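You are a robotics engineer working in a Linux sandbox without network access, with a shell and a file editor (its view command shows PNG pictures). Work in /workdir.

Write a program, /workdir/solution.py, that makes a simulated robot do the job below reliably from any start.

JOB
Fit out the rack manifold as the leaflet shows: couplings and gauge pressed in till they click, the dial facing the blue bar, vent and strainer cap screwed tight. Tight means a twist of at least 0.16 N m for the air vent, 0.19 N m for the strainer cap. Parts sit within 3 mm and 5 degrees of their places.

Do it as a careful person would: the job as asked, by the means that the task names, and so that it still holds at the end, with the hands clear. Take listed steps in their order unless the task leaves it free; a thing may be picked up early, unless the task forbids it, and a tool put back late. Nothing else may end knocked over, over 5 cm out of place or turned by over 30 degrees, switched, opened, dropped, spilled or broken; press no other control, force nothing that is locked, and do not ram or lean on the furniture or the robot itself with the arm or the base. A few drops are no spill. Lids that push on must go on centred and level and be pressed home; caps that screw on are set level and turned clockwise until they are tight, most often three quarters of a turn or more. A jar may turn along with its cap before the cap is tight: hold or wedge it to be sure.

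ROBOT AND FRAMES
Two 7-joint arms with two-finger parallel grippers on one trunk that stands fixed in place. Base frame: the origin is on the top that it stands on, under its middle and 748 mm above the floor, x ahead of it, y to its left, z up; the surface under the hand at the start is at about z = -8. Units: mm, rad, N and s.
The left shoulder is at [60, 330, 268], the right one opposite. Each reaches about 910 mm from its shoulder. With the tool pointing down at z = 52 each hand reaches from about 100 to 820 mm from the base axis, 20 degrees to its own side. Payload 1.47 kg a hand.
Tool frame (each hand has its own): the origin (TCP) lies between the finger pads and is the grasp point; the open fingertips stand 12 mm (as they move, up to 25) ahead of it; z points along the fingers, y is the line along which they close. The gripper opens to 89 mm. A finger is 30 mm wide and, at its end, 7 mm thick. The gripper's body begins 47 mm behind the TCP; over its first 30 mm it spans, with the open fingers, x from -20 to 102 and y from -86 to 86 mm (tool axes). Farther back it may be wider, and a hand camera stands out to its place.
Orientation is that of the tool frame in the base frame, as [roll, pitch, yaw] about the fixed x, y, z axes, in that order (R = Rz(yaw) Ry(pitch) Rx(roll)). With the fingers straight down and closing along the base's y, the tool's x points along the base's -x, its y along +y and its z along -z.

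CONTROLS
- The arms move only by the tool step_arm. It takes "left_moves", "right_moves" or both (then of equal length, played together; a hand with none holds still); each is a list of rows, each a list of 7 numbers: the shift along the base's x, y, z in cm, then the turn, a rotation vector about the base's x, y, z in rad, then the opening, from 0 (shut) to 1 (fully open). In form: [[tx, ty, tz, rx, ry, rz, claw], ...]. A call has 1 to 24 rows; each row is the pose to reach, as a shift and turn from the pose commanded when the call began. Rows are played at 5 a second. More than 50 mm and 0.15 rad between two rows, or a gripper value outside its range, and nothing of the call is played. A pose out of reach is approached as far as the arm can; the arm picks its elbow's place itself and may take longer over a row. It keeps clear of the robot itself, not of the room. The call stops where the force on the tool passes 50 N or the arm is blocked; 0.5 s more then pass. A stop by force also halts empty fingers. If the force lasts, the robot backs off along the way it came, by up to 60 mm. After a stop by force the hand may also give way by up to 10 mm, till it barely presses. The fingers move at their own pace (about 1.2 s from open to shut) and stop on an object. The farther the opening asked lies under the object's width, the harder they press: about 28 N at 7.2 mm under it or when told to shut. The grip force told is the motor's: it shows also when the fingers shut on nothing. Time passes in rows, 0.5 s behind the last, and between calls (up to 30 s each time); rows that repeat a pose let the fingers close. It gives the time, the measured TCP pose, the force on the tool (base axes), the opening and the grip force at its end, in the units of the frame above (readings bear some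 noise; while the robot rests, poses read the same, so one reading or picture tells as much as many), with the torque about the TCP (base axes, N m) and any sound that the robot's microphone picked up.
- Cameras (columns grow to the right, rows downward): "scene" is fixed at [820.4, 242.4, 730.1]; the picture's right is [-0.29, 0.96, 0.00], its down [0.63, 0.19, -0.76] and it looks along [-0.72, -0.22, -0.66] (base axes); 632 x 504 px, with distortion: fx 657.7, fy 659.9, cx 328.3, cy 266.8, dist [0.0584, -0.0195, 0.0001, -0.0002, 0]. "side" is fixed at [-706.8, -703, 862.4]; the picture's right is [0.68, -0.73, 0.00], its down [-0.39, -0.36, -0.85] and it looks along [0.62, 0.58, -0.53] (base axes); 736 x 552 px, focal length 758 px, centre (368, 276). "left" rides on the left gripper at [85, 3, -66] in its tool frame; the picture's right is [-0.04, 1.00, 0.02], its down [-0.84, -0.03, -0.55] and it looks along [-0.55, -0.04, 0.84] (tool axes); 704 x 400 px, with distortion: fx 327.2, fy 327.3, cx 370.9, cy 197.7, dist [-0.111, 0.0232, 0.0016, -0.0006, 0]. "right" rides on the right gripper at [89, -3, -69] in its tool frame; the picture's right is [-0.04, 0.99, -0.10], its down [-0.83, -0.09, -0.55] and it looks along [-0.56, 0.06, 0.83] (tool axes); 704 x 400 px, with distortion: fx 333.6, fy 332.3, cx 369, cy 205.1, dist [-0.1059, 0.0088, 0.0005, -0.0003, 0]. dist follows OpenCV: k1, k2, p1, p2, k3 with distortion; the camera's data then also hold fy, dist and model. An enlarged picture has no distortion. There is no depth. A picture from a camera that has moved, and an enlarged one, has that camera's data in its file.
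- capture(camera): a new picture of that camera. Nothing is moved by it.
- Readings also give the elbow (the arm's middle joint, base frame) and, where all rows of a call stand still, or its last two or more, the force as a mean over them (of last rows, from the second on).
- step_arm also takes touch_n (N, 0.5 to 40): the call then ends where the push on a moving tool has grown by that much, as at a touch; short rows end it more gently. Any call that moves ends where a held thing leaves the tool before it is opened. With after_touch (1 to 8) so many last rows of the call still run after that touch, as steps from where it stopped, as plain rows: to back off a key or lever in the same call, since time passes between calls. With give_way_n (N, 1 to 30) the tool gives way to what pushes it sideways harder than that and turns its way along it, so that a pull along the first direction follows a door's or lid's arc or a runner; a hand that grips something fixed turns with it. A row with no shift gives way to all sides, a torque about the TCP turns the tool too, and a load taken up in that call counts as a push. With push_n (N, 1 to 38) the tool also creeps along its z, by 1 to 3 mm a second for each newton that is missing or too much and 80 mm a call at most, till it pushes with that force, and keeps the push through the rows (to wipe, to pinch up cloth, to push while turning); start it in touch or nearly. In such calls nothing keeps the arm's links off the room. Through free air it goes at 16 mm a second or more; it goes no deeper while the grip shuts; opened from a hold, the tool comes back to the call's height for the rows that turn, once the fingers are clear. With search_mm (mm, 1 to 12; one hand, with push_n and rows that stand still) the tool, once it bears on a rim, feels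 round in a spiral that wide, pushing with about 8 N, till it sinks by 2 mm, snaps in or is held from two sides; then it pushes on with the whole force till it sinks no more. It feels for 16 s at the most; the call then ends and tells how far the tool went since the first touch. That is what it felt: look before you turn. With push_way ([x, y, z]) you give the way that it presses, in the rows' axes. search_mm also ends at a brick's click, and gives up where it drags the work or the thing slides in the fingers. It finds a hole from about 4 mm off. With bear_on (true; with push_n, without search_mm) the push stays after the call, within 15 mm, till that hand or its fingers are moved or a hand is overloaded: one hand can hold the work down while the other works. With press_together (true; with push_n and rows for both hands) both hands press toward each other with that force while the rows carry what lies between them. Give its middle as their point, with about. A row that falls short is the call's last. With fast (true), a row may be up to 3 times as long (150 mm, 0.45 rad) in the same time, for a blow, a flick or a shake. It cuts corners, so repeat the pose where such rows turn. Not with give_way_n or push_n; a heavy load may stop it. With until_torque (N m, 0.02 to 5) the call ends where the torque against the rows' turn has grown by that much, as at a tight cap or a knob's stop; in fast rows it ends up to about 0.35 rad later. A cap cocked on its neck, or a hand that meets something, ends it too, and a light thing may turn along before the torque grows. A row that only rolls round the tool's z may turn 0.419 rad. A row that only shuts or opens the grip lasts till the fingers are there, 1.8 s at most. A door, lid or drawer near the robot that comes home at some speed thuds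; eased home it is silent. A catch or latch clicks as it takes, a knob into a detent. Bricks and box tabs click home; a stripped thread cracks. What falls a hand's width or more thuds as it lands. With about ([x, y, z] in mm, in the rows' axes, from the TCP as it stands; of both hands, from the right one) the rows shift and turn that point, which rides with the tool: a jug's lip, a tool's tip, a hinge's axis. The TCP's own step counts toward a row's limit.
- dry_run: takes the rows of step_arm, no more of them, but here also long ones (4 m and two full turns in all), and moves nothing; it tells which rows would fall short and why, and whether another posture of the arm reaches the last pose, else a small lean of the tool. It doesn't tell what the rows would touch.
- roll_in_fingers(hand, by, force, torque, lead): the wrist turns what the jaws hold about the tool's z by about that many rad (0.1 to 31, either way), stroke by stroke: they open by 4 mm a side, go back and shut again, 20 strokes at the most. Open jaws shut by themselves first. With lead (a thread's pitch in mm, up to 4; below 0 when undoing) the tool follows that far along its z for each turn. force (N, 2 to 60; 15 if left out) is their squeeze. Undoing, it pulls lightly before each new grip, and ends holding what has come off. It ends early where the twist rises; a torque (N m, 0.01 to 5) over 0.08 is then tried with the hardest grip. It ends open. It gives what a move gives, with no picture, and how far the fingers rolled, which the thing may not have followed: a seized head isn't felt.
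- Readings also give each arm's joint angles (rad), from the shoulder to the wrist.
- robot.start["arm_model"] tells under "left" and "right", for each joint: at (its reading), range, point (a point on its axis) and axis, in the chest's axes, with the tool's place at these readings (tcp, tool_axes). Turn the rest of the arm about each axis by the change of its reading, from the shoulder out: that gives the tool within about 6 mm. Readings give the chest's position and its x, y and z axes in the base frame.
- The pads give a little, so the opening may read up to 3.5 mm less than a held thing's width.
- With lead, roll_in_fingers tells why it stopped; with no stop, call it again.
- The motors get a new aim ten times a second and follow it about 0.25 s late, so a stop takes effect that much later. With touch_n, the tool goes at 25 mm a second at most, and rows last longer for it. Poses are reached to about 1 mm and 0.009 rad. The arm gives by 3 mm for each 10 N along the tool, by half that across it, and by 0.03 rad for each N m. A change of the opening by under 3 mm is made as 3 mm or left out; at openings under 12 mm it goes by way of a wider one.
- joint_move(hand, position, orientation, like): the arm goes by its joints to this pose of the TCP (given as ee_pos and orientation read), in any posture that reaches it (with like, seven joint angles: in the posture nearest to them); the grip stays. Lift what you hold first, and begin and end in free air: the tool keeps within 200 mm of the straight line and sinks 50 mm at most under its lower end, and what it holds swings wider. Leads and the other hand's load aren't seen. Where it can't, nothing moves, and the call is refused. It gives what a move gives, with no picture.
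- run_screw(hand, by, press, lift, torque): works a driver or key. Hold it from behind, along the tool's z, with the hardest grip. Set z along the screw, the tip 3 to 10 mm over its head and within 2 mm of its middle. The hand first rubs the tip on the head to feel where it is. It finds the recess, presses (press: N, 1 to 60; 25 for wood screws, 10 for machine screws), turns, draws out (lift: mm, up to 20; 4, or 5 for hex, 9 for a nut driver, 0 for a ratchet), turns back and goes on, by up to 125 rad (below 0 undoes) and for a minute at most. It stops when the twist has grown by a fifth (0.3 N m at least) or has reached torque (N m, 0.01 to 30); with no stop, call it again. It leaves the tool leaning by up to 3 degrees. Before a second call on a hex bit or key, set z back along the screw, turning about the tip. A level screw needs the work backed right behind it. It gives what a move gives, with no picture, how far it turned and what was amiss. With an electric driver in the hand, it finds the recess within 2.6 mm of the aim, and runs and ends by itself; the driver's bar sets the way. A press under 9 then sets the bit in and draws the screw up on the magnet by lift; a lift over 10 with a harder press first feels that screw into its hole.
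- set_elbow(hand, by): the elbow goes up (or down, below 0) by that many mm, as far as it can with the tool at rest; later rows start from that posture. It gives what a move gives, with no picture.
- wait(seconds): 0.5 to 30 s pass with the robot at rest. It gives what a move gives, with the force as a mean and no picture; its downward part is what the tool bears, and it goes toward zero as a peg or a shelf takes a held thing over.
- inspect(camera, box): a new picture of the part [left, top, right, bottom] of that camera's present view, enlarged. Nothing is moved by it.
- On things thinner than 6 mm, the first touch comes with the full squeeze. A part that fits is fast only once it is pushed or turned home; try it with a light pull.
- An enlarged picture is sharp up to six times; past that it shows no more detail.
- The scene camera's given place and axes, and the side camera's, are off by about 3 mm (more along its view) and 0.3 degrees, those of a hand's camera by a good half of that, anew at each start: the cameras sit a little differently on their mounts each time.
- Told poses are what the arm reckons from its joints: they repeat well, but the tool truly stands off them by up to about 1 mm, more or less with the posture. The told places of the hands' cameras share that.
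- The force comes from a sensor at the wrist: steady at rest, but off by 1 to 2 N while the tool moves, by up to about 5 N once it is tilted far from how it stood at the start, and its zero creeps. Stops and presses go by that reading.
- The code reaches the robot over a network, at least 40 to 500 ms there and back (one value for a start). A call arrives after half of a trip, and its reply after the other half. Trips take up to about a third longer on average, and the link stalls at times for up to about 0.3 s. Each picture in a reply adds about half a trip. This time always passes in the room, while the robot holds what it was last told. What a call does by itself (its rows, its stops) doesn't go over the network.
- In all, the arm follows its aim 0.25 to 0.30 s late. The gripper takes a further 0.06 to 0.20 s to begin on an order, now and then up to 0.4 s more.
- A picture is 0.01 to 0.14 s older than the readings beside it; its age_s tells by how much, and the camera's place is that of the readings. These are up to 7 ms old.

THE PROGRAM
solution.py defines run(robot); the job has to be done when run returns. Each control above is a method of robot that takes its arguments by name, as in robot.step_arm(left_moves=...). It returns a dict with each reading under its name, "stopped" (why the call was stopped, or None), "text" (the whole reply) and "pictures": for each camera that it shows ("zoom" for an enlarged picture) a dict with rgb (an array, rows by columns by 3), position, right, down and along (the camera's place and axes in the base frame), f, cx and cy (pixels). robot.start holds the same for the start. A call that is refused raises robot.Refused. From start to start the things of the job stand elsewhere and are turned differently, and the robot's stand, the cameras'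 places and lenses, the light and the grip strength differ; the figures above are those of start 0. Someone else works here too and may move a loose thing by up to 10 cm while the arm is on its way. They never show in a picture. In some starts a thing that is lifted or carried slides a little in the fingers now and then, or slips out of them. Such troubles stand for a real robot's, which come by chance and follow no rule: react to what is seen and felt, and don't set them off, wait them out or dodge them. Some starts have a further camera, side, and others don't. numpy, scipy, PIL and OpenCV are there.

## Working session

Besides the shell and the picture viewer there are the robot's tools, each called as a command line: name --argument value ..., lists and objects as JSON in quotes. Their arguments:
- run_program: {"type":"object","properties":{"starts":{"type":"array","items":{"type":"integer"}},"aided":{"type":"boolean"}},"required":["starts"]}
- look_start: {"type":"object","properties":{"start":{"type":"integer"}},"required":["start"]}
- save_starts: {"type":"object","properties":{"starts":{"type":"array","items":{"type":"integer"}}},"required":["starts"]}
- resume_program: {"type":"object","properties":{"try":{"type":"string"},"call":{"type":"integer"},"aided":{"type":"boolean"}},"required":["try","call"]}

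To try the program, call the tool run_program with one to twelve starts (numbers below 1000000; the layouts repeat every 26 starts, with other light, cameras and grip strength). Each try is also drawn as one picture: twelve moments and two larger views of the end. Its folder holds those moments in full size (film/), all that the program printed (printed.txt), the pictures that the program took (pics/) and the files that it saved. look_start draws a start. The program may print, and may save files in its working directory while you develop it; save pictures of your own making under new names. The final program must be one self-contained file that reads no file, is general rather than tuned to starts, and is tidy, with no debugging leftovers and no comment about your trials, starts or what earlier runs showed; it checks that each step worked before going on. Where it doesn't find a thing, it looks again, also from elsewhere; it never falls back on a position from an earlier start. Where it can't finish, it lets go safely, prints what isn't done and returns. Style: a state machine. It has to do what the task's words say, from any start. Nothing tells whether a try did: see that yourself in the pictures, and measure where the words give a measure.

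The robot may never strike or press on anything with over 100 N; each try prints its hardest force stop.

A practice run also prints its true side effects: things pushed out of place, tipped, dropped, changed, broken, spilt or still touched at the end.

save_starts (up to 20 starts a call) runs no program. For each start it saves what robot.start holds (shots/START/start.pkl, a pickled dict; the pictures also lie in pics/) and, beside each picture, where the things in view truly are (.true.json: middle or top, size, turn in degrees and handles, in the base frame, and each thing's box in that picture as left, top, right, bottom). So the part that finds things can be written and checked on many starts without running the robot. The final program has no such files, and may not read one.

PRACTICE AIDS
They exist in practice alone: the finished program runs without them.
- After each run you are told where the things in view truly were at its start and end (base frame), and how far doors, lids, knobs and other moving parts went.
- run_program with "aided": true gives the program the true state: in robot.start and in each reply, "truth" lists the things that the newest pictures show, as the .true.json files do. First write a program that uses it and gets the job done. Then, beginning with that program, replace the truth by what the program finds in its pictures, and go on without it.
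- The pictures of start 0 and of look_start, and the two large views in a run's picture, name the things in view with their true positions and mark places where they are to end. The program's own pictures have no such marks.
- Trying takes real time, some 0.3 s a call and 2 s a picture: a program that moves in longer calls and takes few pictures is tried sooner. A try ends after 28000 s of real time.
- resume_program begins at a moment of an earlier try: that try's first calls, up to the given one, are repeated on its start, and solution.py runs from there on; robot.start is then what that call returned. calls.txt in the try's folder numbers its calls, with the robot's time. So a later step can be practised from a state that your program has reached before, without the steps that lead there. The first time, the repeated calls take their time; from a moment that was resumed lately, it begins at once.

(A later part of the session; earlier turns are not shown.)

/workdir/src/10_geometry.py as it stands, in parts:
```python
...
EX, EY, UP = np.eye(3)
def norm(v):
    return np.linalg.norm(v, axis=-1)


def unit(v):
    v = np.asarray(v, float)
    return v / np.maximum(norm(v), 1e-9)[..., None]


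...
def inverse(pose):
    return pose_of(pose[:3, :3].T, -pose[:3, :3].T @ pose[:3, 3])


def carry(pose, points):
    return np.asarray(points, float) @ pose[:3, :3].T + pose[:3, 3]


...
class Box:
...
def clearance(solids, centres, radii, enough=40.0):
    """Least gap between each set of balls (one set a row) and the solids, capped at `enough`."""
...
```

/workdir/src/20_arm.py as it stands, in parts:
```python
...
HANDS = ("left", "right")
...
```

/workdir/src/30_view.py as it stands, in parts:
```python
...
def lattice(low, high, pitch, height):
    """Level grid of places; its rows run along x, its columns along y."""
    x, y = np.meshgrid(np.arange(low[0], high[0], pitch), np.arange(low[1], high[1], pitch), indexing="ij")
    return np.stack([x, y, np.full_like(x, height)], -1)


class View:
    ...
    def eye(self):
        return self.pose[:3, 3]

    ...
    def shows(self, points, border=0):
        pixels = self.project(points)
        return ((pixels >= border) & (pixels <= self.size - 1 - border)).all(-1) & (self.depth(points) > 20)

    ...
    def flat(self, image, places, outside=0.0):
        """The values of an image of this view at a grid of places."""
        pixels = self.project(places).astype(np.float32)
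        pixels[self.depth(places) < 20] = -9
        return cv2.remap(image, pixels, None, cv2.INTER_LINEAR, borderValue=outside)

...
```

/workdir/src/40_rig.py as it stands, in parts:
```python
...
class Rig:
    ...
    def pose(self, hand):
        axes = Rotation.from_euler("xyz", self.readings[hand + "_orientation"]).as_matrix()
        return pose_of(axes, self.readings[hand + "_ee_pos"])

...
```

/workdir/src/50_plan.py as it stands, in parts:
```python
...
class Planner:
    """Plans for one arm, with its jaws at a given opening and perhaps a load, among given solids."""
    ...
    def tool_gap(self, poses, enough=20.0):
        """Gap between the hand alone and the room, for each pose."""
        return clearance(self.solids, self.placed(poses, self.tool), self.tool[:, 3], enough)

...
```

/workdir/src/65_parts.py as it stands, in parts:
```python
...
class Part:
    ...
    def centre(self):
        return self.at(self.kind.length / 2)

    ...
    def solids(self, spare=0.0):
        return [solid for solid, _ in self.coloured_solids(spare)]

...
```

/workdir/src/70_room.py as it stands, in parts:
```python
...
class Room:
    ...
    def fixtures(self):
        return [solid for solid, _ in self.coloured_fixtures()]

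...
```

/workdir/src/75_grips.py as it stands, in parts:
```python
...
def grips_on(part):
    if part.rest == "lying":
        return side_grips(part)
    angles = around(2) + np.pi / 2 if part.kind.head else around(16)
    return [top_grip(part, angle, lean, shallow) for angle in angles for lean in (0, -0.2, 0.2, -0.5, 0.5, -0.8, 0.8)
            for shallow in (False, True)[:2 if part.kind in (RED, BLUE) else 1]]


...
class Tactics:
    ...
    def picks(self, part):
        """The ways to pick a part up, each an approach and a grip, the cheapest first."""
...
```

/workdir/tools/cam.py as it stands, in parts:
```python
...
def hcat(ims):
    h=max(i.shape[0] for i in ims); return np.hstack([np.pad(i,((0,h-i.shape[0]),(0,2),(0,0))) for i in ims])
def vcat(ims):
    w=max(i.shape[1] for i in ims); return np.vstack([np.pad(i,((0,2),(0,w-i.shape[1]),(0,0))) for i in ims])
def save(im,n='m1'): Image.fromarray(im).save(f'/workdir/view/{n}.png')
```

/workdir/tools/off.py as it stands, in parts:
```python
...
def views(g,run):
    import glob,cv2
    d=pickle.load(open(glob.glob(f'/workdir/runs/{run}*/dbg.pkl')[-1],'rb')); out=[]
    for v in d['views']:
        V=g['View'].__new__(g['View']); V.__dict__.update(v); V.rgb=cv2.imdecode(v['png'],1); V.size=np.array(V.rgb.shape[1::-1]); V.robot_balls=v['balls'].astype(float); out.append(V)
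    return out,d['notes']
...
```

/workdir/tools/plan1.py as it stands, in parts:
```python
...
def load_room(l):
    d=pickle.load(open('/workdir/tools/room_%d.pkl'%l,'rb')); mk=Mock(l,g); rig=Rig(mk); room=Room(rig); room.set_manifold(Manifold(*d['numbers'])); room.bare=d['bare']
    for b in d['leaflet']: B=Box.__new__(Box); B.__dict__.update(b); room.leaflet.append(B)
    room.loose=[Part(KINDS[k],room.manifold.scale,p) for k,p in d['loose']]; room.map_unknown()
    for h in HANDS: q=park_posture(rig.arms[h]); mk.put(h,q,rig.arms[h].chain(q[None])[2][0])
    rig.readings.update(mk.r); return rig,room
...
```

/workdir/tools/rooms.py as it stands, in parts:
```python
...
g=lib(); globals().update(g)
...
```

```bash
cd /workdir && cat src/70_room.py src/75_grips.py src/80_survey.py; cat tools/plan1.py exp/s2.py tools/build.py
```

```text
# ----------------------------------------------------------------------------
# What is known of the room
# ----------------------------------------------------------------------------
MAP_PITCH = 4.0
TALLEST_THING = 295.0
TALLEST_STRAY = 150.0


class Room:
    """The bench with the manifold, the parts and whatever else stands on it."""

    def __init__(self, rig):
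        self.stand = stand_solids(rig.arms.values())
        self.plates = foot_plates(rig.arms.values())
        self.bench = -7.0
        self.manifold = None
        self.leaflet = []
        self.loose = []
        self.carried = []
        self.in_ports = {}
        self.cells = lattice([-400, -1100], [1100, 1100], MAP_PITCH, self.bench)
        self.bare = np.zeros(self.cells.shape[:2], bool)
        self.unknown = [Box(np.eye(4), [260, -2000, -50], [2000, 2000, TALLEST_THING]),
                        Box(np.eye(4), [-2000, -2000, -50], [2000, 2000, TALLEST_STRAY])]

    def set_manifold(self, manifold):
        self.manifold = manifold
        self.cells[..., 2] = self.bench = manifold.pose[2, 3]

    def coloured_fixtures(self):
        return ([(solid, "any") for solid in self.stand + self.leaflet]
                + (self.manifold.coloured_solids() if self.manifold else []))

    def fixtures(self):
        return [solid for solid, _ in self.coloured_fixtures()]

    def cover(self, view, without=None):
        fitted = [item for part in self.in_ports.values() if part is not without for item in part.coloured_solids(2)]
        return Cover(view, self.coloured_fixtures() + fitted + [(plate, "dark") for plate in self.plates], self.bench)

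    def solids(self, without=None):
        """All that a hand has to keep clear of."""
        parts = [part for part in (*self.loose, *self.in_ports.values()) if part is not without]
        return (self.fixtures() + self.unknown + [Box(np.eye(4), [-2000, -2000, -500], [2000, 2000, self.bench])]
                + [solid for part in parts for solid in part.solids(1.5)])

    def map_bench(self, view, cover):
        """Marks where a picture shows the bare bench."""
        bright = view.tones()[2] > view.bench_tones[2] - 0.8
        shown = (view.colours["bench"] > 200) & bright & np.isinf(cover.depth)
        self.bare |= view.flat(cv2.erode(shown.astype(np.uint8), disc(1)), self.cells) > 0

    def is_bare(self, places):
        return sample(self.bare * 1.0, (places - self.cells[0, 0])[..., 1::-1] / MAP_PITCH) > 0.5

    def find_leaflet(self):
        """The leaflet leans back from the longest straight edge that ends the bare bench behind the red bar."""
        grid = lattice([-600, 60], [600, 420], MAP_PITCH, 0)
        edges = []
        for angle in np.arange(-0.4, 0.4, 0.02):
            frame = turned(self.manifold.pose, angle * UP)
            bare = self.is_bare(carry(frame, grid))
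            blocked = ndimage.uniform_filter1d(bare * 1.0, 25, axis=1, origin=-12) < 0.1
            counts = (bare[:, :-27] & ~bare[:, 2:-25] & blocked[:, 2:-25]).sum(0)
            column = int(counts.argmax())
            edges.append((counts[column], frame, column, ndimage.binary_closing(~bare[:, column + 4], iterations=2)))
        count, frame, column, covered = max(edges, key=lambda edge: edge[0])
        DBG.log("leaflet", count * MAP_PITCH, grid[0, column, 1])  #DBG
        if count * MAP_PITCH > 200:
            runs = ndimage.label(covered)[0]
            ends = grid[runs == np.bincount(runs)[1:].argmax() + 1, 0, 0][[0, -1]]
            width = min(np.ptp(ends), 480)
            face = frame @ pose_of(turn(-np.radians(30) * EX), [0, grid[0, column, 1], 0])
            self.leaflet = [Box(face, [ends[0] - 6, -3, -60], [ends[1] + 6, 0.4 * width, 0.74 * width + 10])]

    def footprint(self, solids, spare):
        """The cells that lie under or near the solids."""
        marked = np.zeros(self.bare.shape, np.uint8)
        for solid in solids:
            low, high = ((solid.centre + side * solid.extent - self.cells[0, 0]) / MAP_PITCH for side in (-1, 1))
            window = tuple(slice(max(int(low[k]), 0), max(int(high[k]) + 2, 0)) for k in (0, 1))
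            for height in (0, 10, 30, 55, 95):
                marked[window] |= solid.distance(self.cells[window] + height * UP) < MAP_PITCH / 2
        return cv2.dilate(marked, disc(int(spare / MAP_PITCH))) > 0

    def map_unknown(self):
        """Takes all that is neither known nor seen to be bare for an obstacle; the wider, the taller."""
        unknown = (~self.bare & ~self.footprint(self.fixtures() + self.plates, 24)).astype(np.uint8)
        self.unknown = []
        for radius, height in ((2, 60), (7, TALLEST_STRAY if self.leaflet else TALLEST_THING)):
            marked = cv2.morphologyEx(unknown, cv2.MORPH_OPEN, disc(radius)) > 0
            self.unknown.append(Heap(marked, self.cells[0, 0], MAP_PITCH, self.bench + height))

    def lacking(self, kind):
        """How many parts of a kind are not accounted for."""
        known = [*self.loose, *self.in_ports.values(), *self.carried]
        return list(STEPS.values()).count(kind) - sum(part.kind is kind for part in known)

    def note_parts(self, sights, wanted=None):
        """Brings the list of loose parts up to date with pictures, each a view and its cover.

        Gives the parts that they show. Parts of the kind `wanted` are looked for even if none is lacking.
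        """
        fixtures = self.fixtures()
        matches = {part: support(part, sights)[1] for part in self.loose}
        self.loose = [part for part, match in matches.items() if match is None or match > 0.3]
        kinds = [kind for kind in dict.fromkeys(STEPS.values()) if kind is wanted or self.lacking(kind) > 0]
        candidates = []
        for view, cover in sights:
            guesses = [part for part in self.loose if view.shows(part.centre)]
            guesses += [guess for kind in kinds for guess in spot_parts(view, cover, kind, self.manifold.scale, self.bench)
                        if norm(guess.centre - self.manifold.pose[:3, 3]) < 700]
            for guess in guesses:
                part = confirm_part(view, cover, guess, fixtures)
                gain, match = support(part, sights) if part else (0, 0)
                if gain > 0 and (match is None or match > 0.5):
                    likely = guess in self.loose or part.rest == part.kind.rests[0]
                    candidates.append((gain * (1 if likely else 0.75), part))
        shown = []
        for _, part in sorted(candidates, key=lambda candidate: -candidate[0]):
            sight = (part.centre - sights[0][0].eye)[None]
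            hidden = len(sights) == 1 and any(np.isfinite(solid.hit(sights[0][0].eye, sight)[0])
                                              for better in shown for solid in better.solids())
            if hidden or any(part.collides_with(better) for better in shown):
                continue
            same = [known for known in self.loose if known not in shown and (
                norm(known.centre - part.centre) < 32 if known.kind is part.kind else known.collides_with(part))]
            if same or self.lacking(part.kind) > 0:
                known = min(same, key=lambda known: norm(known.centre - part.centre), default=part)
                known.kind, known.pose = part.kind, part.pose
                known.marks = part.marks  #DBG
                self.loose += [] if same else [part]
                shown.append(known)
        self.bare |= self.footprint([solid for part in shown for solid in part.solids()], 16)
        return shown

    def take_in(self, views, wanted=None):
        """Learns from pictures of the same moment. Gives the loose parts that they show."""
        sights = [(view, self.cover(view)) for view in views]
        shown = self.note_parts(sights, wanted)
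        for sight in sights:
            self.map_bench(*sight)
        self.map_unknown()
        return shown
# ----------------------------------------------------------------------------
# Choice of grips, hands and resting places
# ----------------------------------------------------------------------------
BENCH_GAP = 1.5  # between the fingers and the bench, in a grip on a lying part
LIFT = 70.0


@dataclass
class Grip:
    hold: np.ndarray  # the tool's pose in the part's frame
    width: float
    cost: float

    def lowest(self, axis):
        """How far the fingertips come down along an axis of the part's frame."""
        corners = [(x, 0, tip_reach(self.width)) for x in (-PAD_HALF_WIDTH, PAD_HALF_WIDTH)]
        return (carry(self.hold, corners) @ axis).min()


def side_grips(part):
    """Grips on a lying part, from above and leaning along it."""
    middle, width = np.multiply(part.kind.side_grip, part.scale)
    depth = part.kind.girth * part.scale - BENCH_GAP
    axis = np.linspace(-60, 60, 241)[:, None] * UP
    grips = []
    for lean, cost in ((55, 0), (45, 0.3), (64, 0.4), (30, 0.9), (0, 1.5), (-25, 2), (-45, 2)):
        way = -np.array([np.cos(np.radians(lean)), 0, np.sin(np.radians(lean))])
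        for side in (-1, 1):
            grip = Grip(pose_of(axes_from(way, np.cross(side * EY, way)), np.zeros(3)), width, cost)
            grip.hold[0, 3] = -depth - grip.lowest(EX)
            across, _, along = carry(inverse(grip.hold), axis).T
            grip.hold[2, 3] = middle - axis[(np.abs(across) < PAD_HALF_WIDTH) & (along < tip_reach(width)), 2].mean()
            grips.append(grip)
    return grips


def top_grip(part, angle, lean=0.0, shallow=False):
    """A grip on a standing part from above; the more it leans, the nearer to the pads' low corner."""
    low, width = np.multiply(part.kind.top_grip, part.scale)
    low = max(low, part.scale * part.kind.length - 7) if shallow else low
    axes = turn(angle * UP) @ turn(lean * EY) @ axes_from(-UP, EX)
    aside = np.clip(50 * lean, -10, 10)
    height = low + (PAD_HALF_WIDTH - abs(aside)) * abs(np.sin(lean)) * (not shallow)
    return Grip(pose_of(axes, height * UP - axes @ [aside, 0, tip_reach(width)]), width, 2.5 * abs(lean) + 2 * shallow)


def grips_on(part):
    if part.rest == "lying":
        return side_grips(part)
    angles = around(2) + np.pi / 2 if part.kind.head else around(16)
    return [top_grip(part, angle, lean, shallow) for angle in angles for lean in (0, -0.2, 0.2, -0.5, 0.5, -0.8, 0.8)
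            for shallow in (False, True)[:2 if part.kind in (RED, BLUE) else 1]]


@dataclass
class Approach:
    """A pose of a hand, and the posture from which it comes straight down onto it."""
    hand: str
    pose: np.ndarray
    posture: np.ndarray
    lift: float
    opening: float
    cost: float
    index: int  # of the pose among those that were offered

    @property
    def above(self):
        return shifted(self.pose, self.lift * UP)


class Tactics:
    def __init__(self, rig, room):
        self.rig, self.room = rig, room

    def approaches(self, hand, poses, opening, without, costs=0.0, lift=LIFT):
        """The best approach to each of the poses that the hand can reach, the cheapest first."""
        planner = Planner(self.rig, hand, self.room.solids(without), opening, other_parked=True)
        index, postures, cost = planner.reach(poses, lift)
        cost = cost + planner.effort(postures) + np.broadcast_to(costs, len(poses))[index]
        best = {}
        for k in np.argsort(cost):
            best.setdefault(index[k], Approach(hand, poses[index[k]], postures[k], lift, opening, cost[k], index[k]))
        return list(best.values())

    def picks(self, part):
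        """The ways to pick a part up, each an approach and a grip, the cheapest first."""
        grips, found = grips_on(part), []
        for hand in HANDS:
            untried = grips
            for spare, cost in ((18, 0.0), (8, 1.0)):
                reached = self.approaches(hand, [part.pose @ grip.hold for grip in untried], grips[0].width + spare,
                                          part, [grip.cost + cost for grip in untried])
                found += [(approach, untried[approach.index]) for approach in reached]
                untried = [grip for k, grip in enumerate(untried) if all(k != done.index for done in reached)]
        return sorted(found, key=lambda pick: pick[0].cost)

    def depth(self, part, grip):
        """How deep a part is led into its port before the hand lets go."""
        return min(part.kind.entry * part.scale, grip.lowest(UP) - 2)

    def insertions(self, hand, part, grip, port):
        """The approaches that set a held part into its port."""
        seat = self.room.manifold.mouth(port) - self.depth(part, grip) * UP
        angles = self.room.manifold.numbers[3] + around(16)
        poses = [pose_of(turn(angle * UP), seat) @ grip.hold for angle in angles]
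        return self.approaches(hand, poses, grip.width + 10, part)

    def direct(self, part, port, picks):
        """The cheapest of the picks after which the same hand can set the part into its port; or None."""
        best, least = None, np.inf
        for hand in HANDS:
            for approach, grip in [pick for pick in picks if pick[0].hand == hand and pick[1].hold[2, 2] < 0.1][:5]:
                if approach.cost + 1 < least:
                    cost = approach.cost + min((way.cost for way in self.insertions(hand, part, grip, port)), default=np.inf)
                    best, least = ((approach, grip), cost) if cost < least else (best, least)
        return best, least

    def free_places(self, part, count=8):
        """Roomy places on the bench within easy reach, well apart from each other."""
        room = self.room
        places = room.cells[::5, ::5][room.bare[::5, ::5]]
        spans = np.array([norm((places - arm.shoulder)[:, :2]) for arm in self.rig.arms.values()])
        things = room.fixtures() + room.unknown + room.plates
        things += [solid for loose in room.loose if loose is not part for solid in loose.solids()]
        space = clearance(things, (places + 5 * UP)[:, None], 0.0, 110.0)
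        merit = np.where(space > 50, space - 0.15 * np.abs(spans - 450).sum(0), -np.inf)
        found = []
        while len(found) < count and np.isfinite(merit.max()):
            found.append(places[merit.argmax()])
            merit[norm(places - found[-1]) < 90] = -np.inf
        return found

    def rests(self, part):
        """The part as it could be put down at the free places."""
        return [resting(part.kind, part.scale, part.rest, place, angle, part.kind.length / 2)
                for place in self.free_places(part) for angle in around(10)]

    def relay(self, part, port, picks):
        """The cheapest of the picks that lets the part be put down where a hand can take it on to its port.

        Gives that pick and the part as it is to be put down; or None.
        """
        rests = self.rests(part)
        onward = np.full(len(rests), np.inf)
        for hand in HANDS:
            grips = side_grips(part)[:6] if part.rest == "lying" else [
                top_grip(part, np.pi / 2, lean) for lean in (0, -0.5, 0.5)]
            for grip in grips:
                insertions = self.insertions(hand, part, grip, port) if grip.cost + 2.5 < onward.min() else []
                poses = [rest.pose @ grip.hold for rest in rests] if insertions else []
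                for approach in self.approaches(hand, poses, grip.width + 30, part, grip.cost):
                    onward[approach.index] = min(onward[approach.index], approach.cost + insertions[0].cost)
        useful = [k for k in np.argsort(onward)[:30] if np.isfinite(onward[k])]
        best, least = None, np.inf
        for approach, grip in sorted(picks, key=lambda pick: pick[0].cost - pick[1].cost * (part.rest == "lying"))[:8]:
            downs = self.approaches(approach.hand, [rests[k].pose @ grip.hold for k in useful], grip.width + 18, part,
                                    onward[useful])
            if downs:
                return (approach, grip), rests[useful[downs[0].index]]
        return None
# ----------------------------------------------------------------------------
# Looking about
# ----------------------------------------------------------------------------
class Scout:
    """Moves the arms, one at a time, and looks with their cameras."""

    def __init__(self, rig, room):
        self.rig, self.room = rig, room

    def park(self, hand):
        posture = park_posture(self.rig.arms[hand])
        place = self.rig.arms[hand].chain(posture[None])[2][0, :3, 3]
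        if norm(self.rig.pose(hand)[:3, 3] - place) > 30:
            Planner(self.rig, hand, self.room.solids()).travel(posture)

    def go(self, hand, posture, pose, load=None, without=None):
        """Brings one hand to a pose, with the other arm out of the way."""
        self.park(other(hand))
        Planner(self.rig, hand, self.room.solids(without), load=load).travel(posture, pose)

    def look_at(self, target, distance, sights, hands=HANDS, rights=None):
        """A picture of a place, taken from the earliest of the directions `sights` that is easy to reach; or None."""
        rights = [level(angle) for angle in around(8)] if rights is None else rights
        cameras = np.array([pose_of(axes_from(-sight, right), target + distance * unit(sight))
                            for sight in sights for right in rights])
        options = []
        for hand in hands:
            planner = Planner(self.rig, hand, self.room.solids(), other_parked=True)
            poses = cameras @ inverse(self.rig.mounts[hand])
            index, postures, cost = planner.reach(poses)
            cost += planner.effort(postures) + 2 * (index // len(rights)) / len(sights)
            options += [(cost[k], hand, postures[k], poses[index[k]]) for k in np.argsort(cost)[:2]]
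        for _, hand, posture, pose in sorted(options, key=lambda option: option[0]):
            try:
                self.go(hand, posture, pose)
            except NoWay:
                continue
            return self.rig.look(hand)
        return None

    def look_down(self, target, distance, hands=HANDS):
        inward = -unit(target * [1, 1, 0])
        return self.look_at(target, distance, [UP + lean * inward for lean in (0, -0.3, 0.3, 0.7)], hands)

    def first_views(self):
        """Pictures in which the manifold may show: from where the cameras stand, then from all around."""
        yield from (self.rig.look(camera) for camera in self.rig.lenses)
        for angle, radius in ((-0.5, 380), (0.5, 380), (0, 600), (-1.0, 600), (1.0, 600), (-1.6, 600), (1.6, 600)):
            view = self.look_down(radius * level(angle), 540)
            if view:
                yield view

    def survey(self):
        """Finds the manifold, the leaflet and the parts, and calibrates the cameras on the manifold's ports."""
        rig, room = self.rig, self.room
        views, glimpses, scores = [], {}, {}

        def add(view):
            views.append(view)
            guess, scores[view] = find_manifold(view, room.bench)
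            if scores[view] > 7:
                glimpses[view] = guess
            DBG.log("view", view.camera, scores[view], guess and guess.numbers)  #DBG

        def settle():
            best = glimpses[max(glimpses, key=scores.get)]
            agreeing = {view: guess for view, guess in glimpses.items()
                        if norm(guess.mouth("vent") - best.mouth("vent")) < 25}
            manifold, corrections = adjust(room.manifold or best, views, {} if room.manifold else agreeing)
            room.set_manifold(manifold)
            rig.corrections.update(corrections)
            around_it = manifold.at(lattice([-450, -200], [450, 120], 12, 0)).reshape(-1, 3)
            for camera in corrections:
                rig.bench_tones[camera] = bench_tones([view for view in views if view.camera == camera], around_it)
            for view in views:
                view.bench_tones = rig.bench_tones[view.camera]
            DBG.log("manifold", manifold.numbers * [1, 1, 1, 57.3, 100], {c: k[:3, 3] for c, k in corrections.items()})  #DBG

        for view in self.first_views():
            add(view)
            if len(views) >= len(rig.lenses) and max(scores.values()) > (8.5 if len(glimpses) > 1 else 10.3):
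                break
        if not glimpses:
            raise Setback("the manifold was not found")
        rough = glimpses[max(glimpses, key=scores.get)]
        stops = sorted(rough.at([(u, 0, 0) for u in (-370, -125, 125, 370)]), key=lambda stop: stop[1])
        for view in (self.look_down(stop, 540, [HANDS[int(stop[1] < 0)]]) for stop in stops):
            if view:
                add(view)
        settle()
        overviews = [view for view in views if view.camera in HANDS]
        for view in overviews:
            room.map_bench(view, room.cover(view))
        room.find_leaflet()
        room.map_unknown()

        close = []
        for hand in (views[-1].camera, other(views[-1].camera)):
            for angle, u in zip(rough.numbers[3] + around(4) + np.pi / 4, (-30, 70, -30, 70)):
                out = level(angle)
                view = self.look_at(room.manifold.at([u, 0, 60]), 230, [UP + lean * out for lean in (0.45, 0.2, 0)],
                                    [hand], [np.cross(out, UP)])
                close += [view] if view else []
        views += close
        settle()
        room.take_in(overviews + close)
import sys; sys.path.insert(0,'/workdir/tools')
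from rooms import *
def load_room(l):
    d=pickle.load(open('/workdir/tools/room_%d.pkl'%l,'rb')); mk=Mock(l,g); rig=Rig(mk); room=Room(rig); room.set_manifold(Manifold(*d['numbers'])); room.bare=d['bare']
    for b in d['leaflet']: B=Box.__new__(Box); B.__dict__.update(b); room.leaflet.append(B)
    room.loose=[Part(KINDS[k],room.manifold.scale,p) for k,p in d['loose']]; room.map_unknown()
    for h in HANDS: q=park_posture(rig.arms[h]); mk.put(h,q,rig.arms[h].chain(q[None])[2][0])
    rig.readings.update(mk.r); return rig,room
if __name__=='__main__':
  for l in map(int,sys.argv[1:]):
    rig,room=load_room(l); T=Tactics(rig,room); M=room.manifold; out=[]; t0=time.time()
    for port,K in STEPS.items():
        ps=[p for p in room.loose if p.kind is K]; pk={p:T.picks(p) for p in ps}; ds={p:T.direct(p,port,pk[p]) for p in ps}; p=min(ps,key=lambda p:ds[p][1]); txt=''
        if not ds[p][0]:
            for p in ps:
                r=T.relay(p,port,pk[p])
                if r: txt='R%s%.0f>'%(r[0][0].hand[0],r[0][0].cost); p.pose=r[1].pose; ds[p]=T.direct(p,port,T.picks(p)); break
            else: txt='NONE(%s picks %s)'%(port,[(len(pk[p]),p.centre.round().tolist()) for p in ps])
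        if ds[p][0]: txt+='%s%.0f'%(ds[p][0][0].hand[0],ds[p][1])
        room.loose.remove(p); p.pose=pose_of(turn((M.numbers[3]-np.pi/2)*UP),M.mouth(port)-K.entry*UP); room.in_ports[port]=p
        if K is not STRAINER:
            n=[len(T.approaches(h,[p.pose@top_grip(p,a).hold for a in around(12)],K.top_grip[1]+16 if K not in(RED,BLUE) else 0,p,lift=40)) for h in HANDS]
            if max(n)<(1 if K in(RED,BLUE) else 12): txt+='!%s'%n
        out.append(txt)
    print(l,'%.0fs'%(time.time()-t0),*out,flush=True)
def run(robot):
    rig=Rig(robot); room=Room(rig); sc=Scout(rig,room)
    try:
        for h in HANDS: rig.jaws[h]=0; rig.rise(h,max(0,380-rig.height(h)))
        sc.survey()
        for p in room.loose: DBG.log(p.kind.name,p.rest,p.centre,p.grain)
        DBG.note('room',numbers=room.manifold.numbers,corr=rig.corrections,tones=rig.bench_tones)
    finally: DBG.dump()
"""python3 tools/build.py [--final] [--upto NN] [--out file] [extra files]"""
import sys,glob,re,os
a=sys.argv[1:]; final='--final' in a; upto=99; out='/workdir/solution.py'
if final: a.remove('--final')
if '--upto' in a: i=a.index('--upto'); upto=int(a[i+1]); del a[i:i+2]
if '--out' in a: i=a.index('--out'); out=a[i+1]; del a[i:i+2]
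txt=''
for f in sorted(glob.glob('/workdir/src/*.py')):
    if int(os.path.basename(f)[:2])>upto or (final and 'dbg' in f): continue
    txt+=open(f).read().rstrip('\n')+'\n\n\n'
for f in a: txt+=open(f).read()+'\n\n'
if final: txt=''.join(l for l in txt.splitlines(True) if not l.rstrip().endswith('#DBG'))
open(out,'w').write(txt.rstrip('\n')+'\n')
compile(txt,out,'exec')
```

```bash
cd /workdir && cat tools/rooms.py tools/off.py tools/acc.py tools/log.sh tools/sv.py; cat > tools/why.py <<'EOF'
import sys; sys.path.insert(0,'/workdir/tools')
from plan1 import *
for l in map(int,sys.argv[1:]):
    rig,room=load_room(l); T=Tactics(rig,room)
    for p in room.loose:
        pk=T.picks(p)
        if pk: continue
        grips=grips_on(p)
        print(l,p.kind.name,p.rest,p.centre.round(),'axis',p.pose[:3,2].round(2),'uv',carry(inverse(room.manifold.pose),p.centre).round())
        groups={'fix':room.fixtures(),'unk':room.unknown,'bench':[Box(np.eye(4), [-2000, -2000, -500], [2000, 2000, room.bench])],'parts':[s for q in room.loose if q is not p for s in q.solids(1.5)]}
        for n,s in groups.items():
            P=Planner(rig,'left',s,grips[0].width+8); print('   ',n,P.tool_gap(np.array([p.pose@g.hold for g in grips])).round(1))
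EOF
python3 tools/why.py 0 1 2 4 5 6 7 8 9 12 14
```

```text
"""rebuild rooms from the survey runs, compare with truth; saves /tmp/room_N.pkl"""
import sys,time,glob; sys.path.insert(0,'/workdir/tools')
from off import *; from cam import *
g=lib(); globals().update(g)
NAME={'red coupling':'red port coupling','blue coupling':'blue port coupling','air vent':'air vent','strainer':'mesh strainer','strainer cap':'strainer cap','gauge':'push-in gauge'}
KINDS=list(dict.fromkeys(STEPS.values()))
def retone(vs,M):
    t={c:bench_tones([v for v in vs if v.camera==c],M.at(lattice([-450,-200],[450,120],12,0)).reshape(-1,3)) for c in {v.camera for v in vs}}
    for v in vs: v.bench_tones=t[v.camera]
def build(st,verbose=False):
    vs,no=views(g,'0*_start%d'%st); r=[n for n in no if n['tag']=='room'][0]; vs=[v for v in vs if v.n<=r['n']]; M=Manifold(*r['numbers']); T=truths(vs)
    for v in vs: v.pose=v.told@r['corr'][v.camera]; v.bench_tones=r['tones'][v.camera]
    M,corr=adjust(M,vs,{}); rig=Rig(Fake(st%26)); room=Room(rig); room.set_manifold(M)
    retone(vs,M)
    hv=[v for v in vs if v.camera in HANDS]; far=[v for v in hv if v.eye[2]>340]; DBG.off='all' if verbose else 'quiet'
    for v in far: room.map_bench(v,room.cover(v))
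    room.find_leaflet(); t0=time.time()
    room.take_in(hv)
    return room,T,(time.time()-t0)/len(hv)
def picture(room,T):
    im=np.zeros(room.bare.shape+(3,),np.uint8); im[room.bare]=(0,110,110)
    im[room.unknown[0].field<0]=(150,100,0); im[room.unknown[1].field<0]=(150,0,0); im[room.footprint(room.fixtures(),0)]=150
    im[room.footprint([s for p in room.loose for s in p.solids()],0)]=255
    return im[::-1,::-1][20:330,40:510].copy()
if __name__=='__main__':
    ims=[]; a=[int(x) for x in sys.argv[1:] if x!='-v']
    for st in a or range(130,145):
        room,T,dt=build(st,'-v' in sys.argv); left=list(room.loose); errs=[]; miss=[]
        for t in T:
            c=[p for p in left if NAME[p.kind.name]==t['name'] and norm(p.centre-t['centre'])<10]
            if c: left.remove(c[0]); errs.append('%s%.1f'%(t['name'][0],norm(c[0].centre-t['centre'])))
            elif t['name'] in NAME.values(): miss.append((t['name'],t['centre'],t['tilt']))
        print(st,'%.1fs'%dt,*errs,'MISS' if miss else '',*miss)
        for p in left: print('    FP',p.kind.name,p.rest,p.centre.round(),np.array(p.marks))
        pickle.dump(dict(numbers=room.manifold.numbers,bare=room.bare,leaflet=[b.__dict__ for b in room.leaflet],loose=[(KINDS.index(p.kind),p.pose) for p in room.loose if p not in left]),open('/workdir/tools/room_%d.pkl'%(st%26),'wb'))
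        ims.append(picture(room,T)); cv2.putText(ims[-1],str(st),(3,14),0,.5,(255,255,0),1)
    save(cv2.resize(vcat([hcat(ims[i:i+4]) for i in range(0,len(ims),4)]),None,fx=.8,fy=.8,interpolation=cv2.INTER_AREA))
import pickle,subprocess,sys,numpy as np
def lib(*extra,upto=99):
    import os
    out='/tmp/lib_%d.py'%os.getpid()
    subprocess.check_call(['python3','/workdir/tools/build.py','--out',out,'--upto',str(upto),*extra])
    g={'__name__':'lib'}; exec(compile(open(out).read(),out,'exec'),g); g['DBG'].off='print'; g.pop('__name__'); return g
class Fake:
    class Refused(Exception): pass
    def __init__(s,i): s.start=pickle.load(open(f'/workdir/shots/{i}/start.pkl','rb'))
class Mock(Fake):
    """kinematic stand-in: no contact, pictures are the start's"""
    def __init__(s,i,g):
        super().__init__(i); s.g=g; s.rig=g['Rig'](Fake(i)); s.r={k:v for k,v in s.start.items() if k!='pictures'}; s.r['stopped']=None
        s.cmd=dict(s.rig.aim)
    def put(s,h,q,T):
        s.r[h+'_joint angles']=q.tolist(); s.r[h+'_ee_pos']=T[:3,3].round(1).tolist(); s.r[h+'_orientation']=s.g['Rotation'].from_matrix(T[:3,:3]).as_euler('xyz').tolist(); s.cmd[h]=T
    def step_arm(s,**k):
        g=s.g
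        for h in g['HANDS']:
            if h+'_moves' in k:
                T0=s.cmd[h]
                for row in k[h+'_moves']:
                    T=g['shifted'](g['turned'](T0,np.array(row[3:6])),np.array(row[:3])*10)
                    q,ok=s.rig.arms[h].solve(T[None],np.array([s.r[h+'_joint angles']])); s.put(h,q[0],T); s.r[h+'_width']=row[6]*88.7; s.r['time']+=.2
        return dict(s.r)
    def joint_move(s,hand,position,orientation,like):
        g=s.g; T=g['pose_of'](g['Rotation'].from_euler('xyz',orientation).as_matrix(),position)
        q,ok=s.rig.arms[hand].solve(T[None],np.array([like])); s.put(hand,q[0],T); s.r['time']+=2; return dict(s.r)
    def capture(s,camera): return dict(s.r,pictures=s.start['pictures'])
    def inspect(s,camera,box): return dict(s.r,pictures={'zoom':s.start['pictures'][camera]})
    def wait(s,seconds): return dict(s.r)
def views(g,run):
    import glob,cv2
    d=pickle.load(open(glob.glob(f'/workdir/runs/{run}*/dbg.pkl')[-1],'rb')); out=[]
    for v in d['views']:
        V=g['View'].__new__(g['View']); V.__dict__.update(v); V.rgb=cv2.imdecode(v['png'],1); V.size=np.array(V.rgb.shape[1::-1]); V.robot_balls=v['balls'].astype(float); out.append(V)
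    return out,d['notes']
def truths(vs):
    T={}
    for v in vs:
        for t in v.truth: T[t['name'],tuple(t['centre'])]=t
    return list(T.values())
"""fit accuracy from true poses in all views"""
import sys; sys.path.insert(0,'/workdir/tools')
from rooms import *
KN={v:[k for k in KINDS if k.name==n][0] for n,v in NAME.items()}
def true_parts(t,scale,bench):
    K=KN[t['name']]; c=np.array([*t['centre'][:2],bench]); y=np.radians(t['yaw'])
    if t['tilt']<45: return resting(K,scale,'standing',c,y-np.pi/2,0)
    return resting(K,scale,'lying',c,y+np.pi+(np.pi/2 if K.head else 0),K.length/2)
def overlay(v,cov,p,txt=''):
    P=Patch(v,cov,p.centre,52,.6); im=cv2.remap(v.rgb,P.pixels.astype(np.float32),None,1); im=(255*(im/255.)**.7).astype(np.uint8); d,dr=P.draw(p)
    im[(P.cover<np.minimum(d,1e5))&(np.indices(d.shape).sum(0)%6==0)]=(255,0,255)
    for m in dr.values(): im[m^ndimage.binary_erosion(m)]=(255,255,0)
    cv2.putText(im,txt,(2,11),0,.38,(255,255,255),1); return im
if __name__=='__main__':
    E={}; bad=[]
    for st in range(130,145):
        vs,no=views(g,'0*_start%d'%st); r=[n for n in no if n['tag']=='room'][0]; M=Manifold(*r['numbers']); T=truths(vs)
        for v in vs: v.pose=v.told@r['corr'][v.camera]; v.bench_tones=r['tones'][v.camera]
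        M,corr=adjust(M,vs,{}); room=Room(Rig(Fake(st%26))); room.set_manifold(M); retone(vs,M)
        for v in vs:
            if v.camera not in HANDS or v.eye[2]>340: continue
            cov=room.cover(v)
            for t in T:
                if t['name'] not in KN or (sys.argv[1:] and not any(a in t['name'] for a in sys.argv[1:])): continue
                p=true_parts(t,M.scale,room.bench)
                if not v.shows(p.centre,30): continue
                iv=patch_for(v,cov,p,1.2).judge(p)[0]
                if iv<.9: continue
                f=confirm_part(v,cov,p.placed(slide_on_bench(p,np.array([2,-2,.1*(p.rest=='lying')]))),room.fixtures()); el=np.degrees(np.arcsin(unit(v.eye-p.centre)[2]))
                if el<45: continue
                if not f: bad.append((9,overlay(v,cov,p,'%d/%d none %s'%(st,v.n,np.round(patch_for(v,cov,p,1.2).judge(p)[1:],2))))); continue
                q=f; d=q.centre-p.centre; ax=p.pose[:3,2] if p.rest=='lying' else unit((v.eye-p.centre)*[1,1,0])
                E.setdefault((p.kind.name,p.rest),[]).append([d@ax,d@np.cross(UP,ax),d@unit((v.eye-p.centre)*[1,1,0]),np.degrees(turn_between(p.pose,q.pose)[2])])
                bad.append((norm(d),overlay(v,cov,q,'%d/%d %.1f el%d'%(st,v.n,norm(d),el))))
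    for k,e in E.items(): print(k,len(e),'along,across,toward eye,yaw: mean',np.median(e,0),'sd',1.48*np.median(np.abs(e-np.median(e,0)),0))
    bad.sort(key=lambda b:-b[0]); ims=[b[1] for b in bad[:27]]; save(vcat([hcat(ims[i:i+9]) for i in range(0,len(ims),9)]))
d=$(ls -d /workdir/runs/${1:-}* | tail -1); cat $d/log.txt | sed 's/ cpu[0-9]* real[0-9]*//; s/ q \[[^]]* \([-0-9.]\+\) *\]/ q7 \1/; s/stopped in row/row/; s/(.* hand): the//' | cut -c1-${2:-230}
import sys; sys.path.insert(0,'/workdir/tools')
from off import *; from cam import *
g=lib()
vs,_=views(g,sys.argv[1])
h=[v for v in vs if v.camera in('left','right')]
if len(sys.argv)>2: h=[v for v in vs if v.n in map(int,sys.argv[2].split(','))]
k=float(sys.argv[3]) if len(sys.argv)>3 else .55
ims=[]
for v in h:
    im=cv2.resize(v.rgb,None,fx=k,fy=k,interpolation=cv2.INTER_AREA); cv2.putText(im,'%d %s'%(v.n,v.camera),(3,14),0,.5,(255,255,0),1); ims.append(im)
n=max(1,int(1600/(704*k)))
save(vcat([hcat(ims[i:i+n]) for i in range(0,len(ims),n)]))
0 blue coupling lying [105. -14.   3.] axis [-0.66 -0.75  0.  ] uv [ -83. -110.   11.]
    fix [-16.7 -16.7 -16.6 -16.6 -16.6 -16.6 -20.8 -20.8 -28.1 -28.1  -8.2  -8.2  -6.9  -4.6]
    unk [20. 20. 20. 20. 20. 20. 20. 20. 20. 20. 20. 20. 20. 20.]
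    bench [  2.5 -26.2   2.6  -3.8   2.3 -46.3   2.5   2.5   1.4   1.4   2.4   2.4  -3.8   2.6]
    parts [15.3 11.3 20.  11.6  6.9  7.9 20.  20.  20.  20.  20.  20.   7.8 20. ]
0 air vent lying [ 201. -343.    5.] axis [-0.56  0.83  0.  ] uv [255. -47.  13.]
    fix [ -9.1  -9.1   1.9   1.9 -16.7 -16.7  -1.4   4.7  20.   20.   20.   20.  -20.   20. ]
    unk [20. 20. 20. 20. 20. 20. 20. 20. 20. 20. 20. 20. 20. 20.]
    bench [  2.7 -26.3   2.8  -3.9   2.4 -46.4   2.7   2.7   1.7   1.7   2.6   2.6  -3.9   2.8]
    parts [ 10.  -10.1  20.  -12.6  -9.4  -5.1  20.    6.   20.   20.   20.   20.   20.   20. ]
1 gauge lying [ 119. -450.    2.] axis [0.79 0.61 0.  ] uv [ 158. -169.   11.]
    fix [-17.  -17.   -5.7 -14.  -37.2 -37.2  10.9  -9.7   7.9   7.9  15.3  15.3  20.   20. ]
    unk [20. 20. 20. 20. 20. 20. 20. 20. 20. 20. 20. 20. 20. 20.]
    bench [  3.2 -24.8   3.4  -2.4   2.8 -44.9   3.5   3.5   2.6   2.6   3.4   3.4  -2.4   3.4]
    parts [20. 20. 20. 20. 20. 20. 20. 20. 20. 20. 20. 20. 20. 20.]
1 blue coupling lying [ 147. -301.    2.] axis [ 0.09 -1.    0.  ] uv [   7. -152.   11.]
    fix [ -7.1  -7.1 -12.1 -12.1  -4.2  -4.2 -19.5 -19.5 -25.2 -25.2 -14.3 -14.3  -2.7  -2.7]
    unk [20. 20. 20. 20. 20. 20. 20. 20. 20. 20. 20. 20. 20. 20.]
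    bench [  2.5 -24.    2.6  -1.4   2.3 -44.3   2.5   2.5   1.4   1.4   2.4   2.4  -1.4   2.6]
    parts [  0.  -23.3  19.1 -23.  -16.9 -14.7  20.    7.9  20.   20.   20.   20.   20.   20. ]
4 red coupling lying [ 137. -245.    1.] axis [ 0.96 -0.29  0.  ] uv [  55. -135.   11.]
    fix [-38.6 -38.6 -31.1 -25.8 -45.3 -45.3 -19.4 -18.1  18.   -1.4  -1.6  -6.   -6.5  -6.5]
    unk [20. 20. 20. 20. 20. 20. 20. 20. 20. 20. 20. 20. 20. 20.]
    bench [  2.5 -31.    2.6  -7.4   2.3 -52.    2.5   2.5   1.5   1.5   2.4   2.4  -7.4   2.6]
    parts [20.  20.  20.  20.  20.  20.  20.  20.  20.  20.  20.  20.   2.5 13.9]
5 gauge lying [ 172. -386.    2.] axis [-0.92  0.38  0.  ] uv [  91. -167.   11.]
    fix [-81.3 -81.3 -89.1 -89.1 -82.6 -82.6 -79.  -79.  -11.1 -53.6   3.2 -11.3 -11.8  11.9]
    unk [20.  20.  20.  20.  10.2 10.2 20.  20.  20.  20.  20.  20.  20.  20. ]
    bench [  3.2 -24.    3.4  -1.2   2.8 -44.4   3.5   3.5   2.6   2.6   3.4   3.4  -1.2   3.4]
    parts [20.  20.  19.6 19.6 20.  20.  19.5 19.5 20.  20.  18.7 18.7 10.2 10.2]
5 blue coupling lying [ 415. -175.    3.] axis [ 0.62 -0.79  0.  ] uv [-117.   79.   11.]
    fix [ -2.2 -10.2  -1.3  -1.3  -0.3 -17.   -1.2  -1.2  -0.6  -0.6  -8.8  -8.8 -18.4 -18.4]
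    unk [20. 20. 20. 20. 20. 20. 20. 20. 20. 20. 20. 20. 20. 20.]
    bench [  2.5 -23.1   2.6  -0.2   2.3 -43.8   2.5   2.5   1.5   1.5   2.4   2.4  -0.2   2.6]
    parts [20. 20. 20. 20. 20. 20. 20. 20. 20. 20. 20. 20. 20. 20.]
5 red coupling lying [ 253. -156.    3.] axis [ 0.77 -0.64  0.  ] uv [-138.  -83.   11.]
    fix [-28.5 -24.9 -15.8 -40.  -33.4 -33.4  -9.1 -30.6  -8.   -8.   -4.6  -4.6  -5.6  -5.6]
    unk [20. 20. 20. 20. 20. 20. 20. 20. 20. 20. 20. 20. 20. 20.]
    bench [  2.5 -23.1   2.6  -0.2   2.3 -43.8   2.5   2.5   1.5   1.5   2.4   2.4  -0.2   2.6]
    parts [20. 20. 20. 20. 20. 20. 20. 20. 20. 20. 20. 20. 20. 20.]
6 red coupling lying [869. 118.   4.] axis [-0.22  0.98  0.  ] uv [-331. -140.   11.]
    fix [ 20.   20.   20.   20.   20.   20.   20.   20.   20.   20.   20.   20.  -15.6  20. ]
    unk [20.  20.  20.  20.   9.8  9.8 20.  20.  20.  20.  20.  20.  20.  20. ]
    bench [  2.5 -30.5   2.6  -7.5   2.3 -51.    2.5   2.5   1.4   1.4   2.4   2.4  -7.5   2.6]
    parts [20. 20. 20. 20. 20. 20. 20. 20. 20. 20. 20. 20. 20. 20.]
7 gauge lying [ 321. -292.    7.] axis [-0.25  0.97  0.  ] uv [175. -78.  11.]
    fix [-32.9 -30.  -38.7 -22.7 -38.7 -38.7 -18.9 -14.8 -10.6 -10.6 -13.6 -13.6 -14.4 -14.4]
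    unk [20. 20. 20. 20. 20. 20. 20. 20. 20. 20. 20. 20. 20. 20.]
    bench [  3.2 -24.9   3.4  -2.3   2.8 -45.2   3.5   3.5   2.6   2.6   3.4   3.4  -2.3   3.4]
    parts [ 20.   20.   20.   20.   20.   20.   20.   20.   20.   20.   18.8  20.  -11.8  20. ]
7 blue coupling lying [319. -29.   7.] axis [-0.98 -0.2   0.  ] uv [-29.  87.  11.]
    fix [-26.9 -24.3 -14.2 -35.6 -34.7 -28.  -10.4 -30.5  -0.3  -0.3 -16.8  -1.3 -43.9  -8.4]
    unk [20. 20. 20. 20. 20. 20. 20. 20. 20. 20. 20. 20. 20. 20.]
    bench [  2.5 -24.2   2.6  -1.4   2.3 -44.6   2.5   2.5   1.4   1.4   2.4   2.4  -1.4   2.6]
    parts [20. 20. 20. 20. 20. 20. 20. 20. 20. 20. 20. 20. 20. 20.]
7 blue coupling lying [122. -13.   7.] axis [0.8 0.6 0. ] uv [-166.  -54.   11.]
    fix [ -9.6  -9.6  -9.9  -9.9 -19.4 -19.4  -8.6  -8.6  -6.9  -6.9 -19.1 -19.1 -39.  -39. ]
    unk [20. 20. 20. 20. 20. 20. 20. 20. 20. 20. 20. 20. 20. 20.]
    bench [  2.5 -24.2   2.6  -1.4   2.3 -44.6   2.5   2.5   1.4   1.4   2.4   2.4  -1.4   2.6]
    parts [  9.  -20.8  20.  -21.5  -7.6 -12.5  20.    9.3  20.   20.   20.   20.   20.   20. ]
8 red coupling lying [370. -32.   3.] axis [-0.84  0.54  0.  ] uv [-152.   78.   12.]
    fix [-10.1 -34.4 -10.  -24.9 -13.2 -24.1 -10.  -10.   -9.6  -9.6  -9.1  -9.1 -10.  -10. ]
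    unk [20. 20. 20. 20. 20. 20. 20. 20. 20. 20. 20. 20. 20. 20.]
    bench [  2.6 -30.9   2.7  -7.6   2.4 -51.8   2.6   2.6   1.5   1.5   2.5   2.5  -7.6   2.7]
    parts [-2.7 -2.7 -1.1 -1.1 -4.3 -4.3 -1.5 -1.5 -3.3 -3.3 -3.9 -3.9 -0.9 -0.9]
8 red coupling lying [306. -25.   3.] axis [-1.    0.01  0.  ] uv [-160.   13.   12.]
    fix [-10.2 -10.2 -12.6 -12.6 -12.5 -12.5 -11.5 -11.5  -7.3  -7.3  -9.   -9.  -14.  -14. ]
    unk [20. 20. 20. 20. 20. 20. 20. 20. 20. 20. 20. 20. 20. 20.]
    bench [  2.6 -30.9   2.7  -7.6   2.4 -51.8   2.6   2.6   1.5   1.5   2.5   2.5  -7.6   2.7]
    parts [ 6.3  6.3  8.6  8.6 -4.1  2.3 13.  13.  17.7 17.7 15.1 15.1  4.  13.1]
8 blue coupling lying [186. 119.   3.] axis [0.75 0.67 0.  ] uv [-307. -103.   12.]
    fix [-3.6 -3.6 -0.8 -0.8 -3.4 -3.4 -2.4 -2.4 -3.3 -3.3 -3.9 -3.9 -0.9 -0.9]
    unk [20. 20. 20. 20. 20. 20. 20. 20. 20. 20. 20. 20. 20. 20.]
    bench [  2.6 -30.9   2.7  -7.6   2.4 -51.8   2.6   2.6   1.5   1.5   2.5   2.5  -7.6   2.7]
    parts [20. 20. 20. 20. 20. 20. 20. 20. 20. 20. 20. 20. 20. 20.]
8 blue coupling lying [228. -22.   3.] axis [0.92 0.39 0.  ] uv [-165.  -64.   12.]
    fix [ -8.1  -8.1  -8.2  -8.2 -11.3 -11.3  -8.   -8.   -9.6  -9.6  -8.5  -8.5  -8.2  -8.2]
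    unk [20. 20. 20. 20. 20. 20. 20. 20. 20. 20. 20. 20. 20. 20.]
    bench [  2.6 -30.9   2.7  -7.6   2.4 -51.8   2.6   2.6   1.5   1.5   2.5   2.5  -7.6   2.7]
    parts [-1.1 -1.1  2.3  2.3 -3.5 -3.5  5.8  5.8  9.8  9.8  7.1  7.1  5.2  5.2]
9 red coupling lying [ 363. -382.    9.] axis [-0.88  0.48  0.  ] uv [132.  84.  11.]
    fix [-32.8 -29.7 -27.9 -39.4 -47.3 -47.3 -12.6 -27.3  -5.2  -5.2  -5.4  -5.4  -6.9  -6.9]
    unk [20. 20. 20. 20. 20. 20. 20. 20. 20. 20. 20. 20. 20. 20.]
    bench [  2.5 -27.7   2.6  -5.4   2.3 -47.7   2.5   2.5   1.5   1.5   2.4   2.4  -5.4   2.6]
    parts [20. 20. 20. 20. 20. 20. 20. 20. 20. 20. 20. 20. 20. 20.]
12 blue coupling lying [91. 31.  3.] axis [0.36 0.93 0.  ] uv [-204. -217.   11.]
    fix [ 20.   20.   17.   20.   20.   20.    4.6  17.7 -12.8 -16.7 -44.2 -44.2 -39.1 -39.1]
    unk [20. 20. 20. 20. 20. 20. 20. 20. 20. 20. 20. 20. 20. 20.]
    bench [  2.5 -26.4   2.6  -4.1   2.3 -46.3   2.5   2.5   1.4   1.4   2.4   2.4  -4.1   2.6]
    parts [20. 20. 20. 20. 20. 20. 20. 20. 20. 20. 20. 20. 20. 20.]
14 gauge lying [ 187. -259.    8.] axis [-0.6 -0.8  0. ] uv [  73. -111.   11.]
    fix [-45.6 -45.6 -40.6 -48.5 -47.5 -47.5 -33.2 -39.3  16.7 -15.4 -11.9   2.1 -24.4 -11.3]
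    unk [20. 20. 20. 20. 20. 20. 20. 20. 20. 20. 20. 20. 20. 20.]
    bench [  3.2 -24.8   3.4  -2.4   2.8 -45.    3.5   3.5   2.6   2.6   3.4   3.4  -2.4   3.4]
    parts [20. 20. 20. 20. 20. 20. 20. 20. 20. 20. 20. 20. 20. 20.]
```

```bash
cd /workdir && cat > tools/tight.py <<'EOF'
import sys; sys.path.insert(0,'/workdir/tools')
from plan1 import *
L=[(0,105,-14),(0,201,-343),(1,147,-301),(1,119,-450),(4,137,-245),(5,415,-175),(5,253,-156),(5,172,-386),(7,321,-292),(7,319,-29),(7,122,-13),(8,370,-32),(8,306,-25),(8,186,119),(8,228,-22),(9,363,-382),(12,91,31),(14,187,-259)]
ims=[]; cache={}
for l,x,y in L:
    st=130+l
    if st not in cache:
        vs,no=views(g,'0*_start%d'%st); r=[n for n in no if n['tag']=='room'][0]
        for v in vs: v.pose=v.told@r['corr'][v.camera]
        cache={st:(vs,load_room(l)[1])}
    vs,room=cache[st]; c=np.array([x,y,room.bench+10]); vv=[v for v in vs if v.camera in HANDS and v.shows(c,15)]
    v=max(vv,key=lambda v:unit(v.eye-c)[2]**4/norm(v.eye-c)**.5)
    P=lattice(c[:2]-90,c[:2]+90,.7,c[2]); im=v.flat(v.rgb,P); im=(255*(im/255.)**.7).astype(np.uint8)
    for h,col in((-8,(255,255,0)),(15,(255,0,255))):
        m=clearance(room.fixtures(),(P+h*UP)[:,:,None],0.)<0; im[m^ndimage.binary_erosion(m)]=col
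    im=im[::-1,::-1].copy(); cv2.putText(im,'L%d %d,%d el%d'%(l,x,y,np.degrees(np.arcsin(unit(v.eye-c)[2]))),(2,11),0,.45,(255,255,255),1); ims.append(im)
save(vcat([hcat(ims[i:i+6]) for i in range(0,len(ims),6)]))
EOF
rm -f view/*; python3 tools/tight.py; ls view
```

```text
m1.png
```

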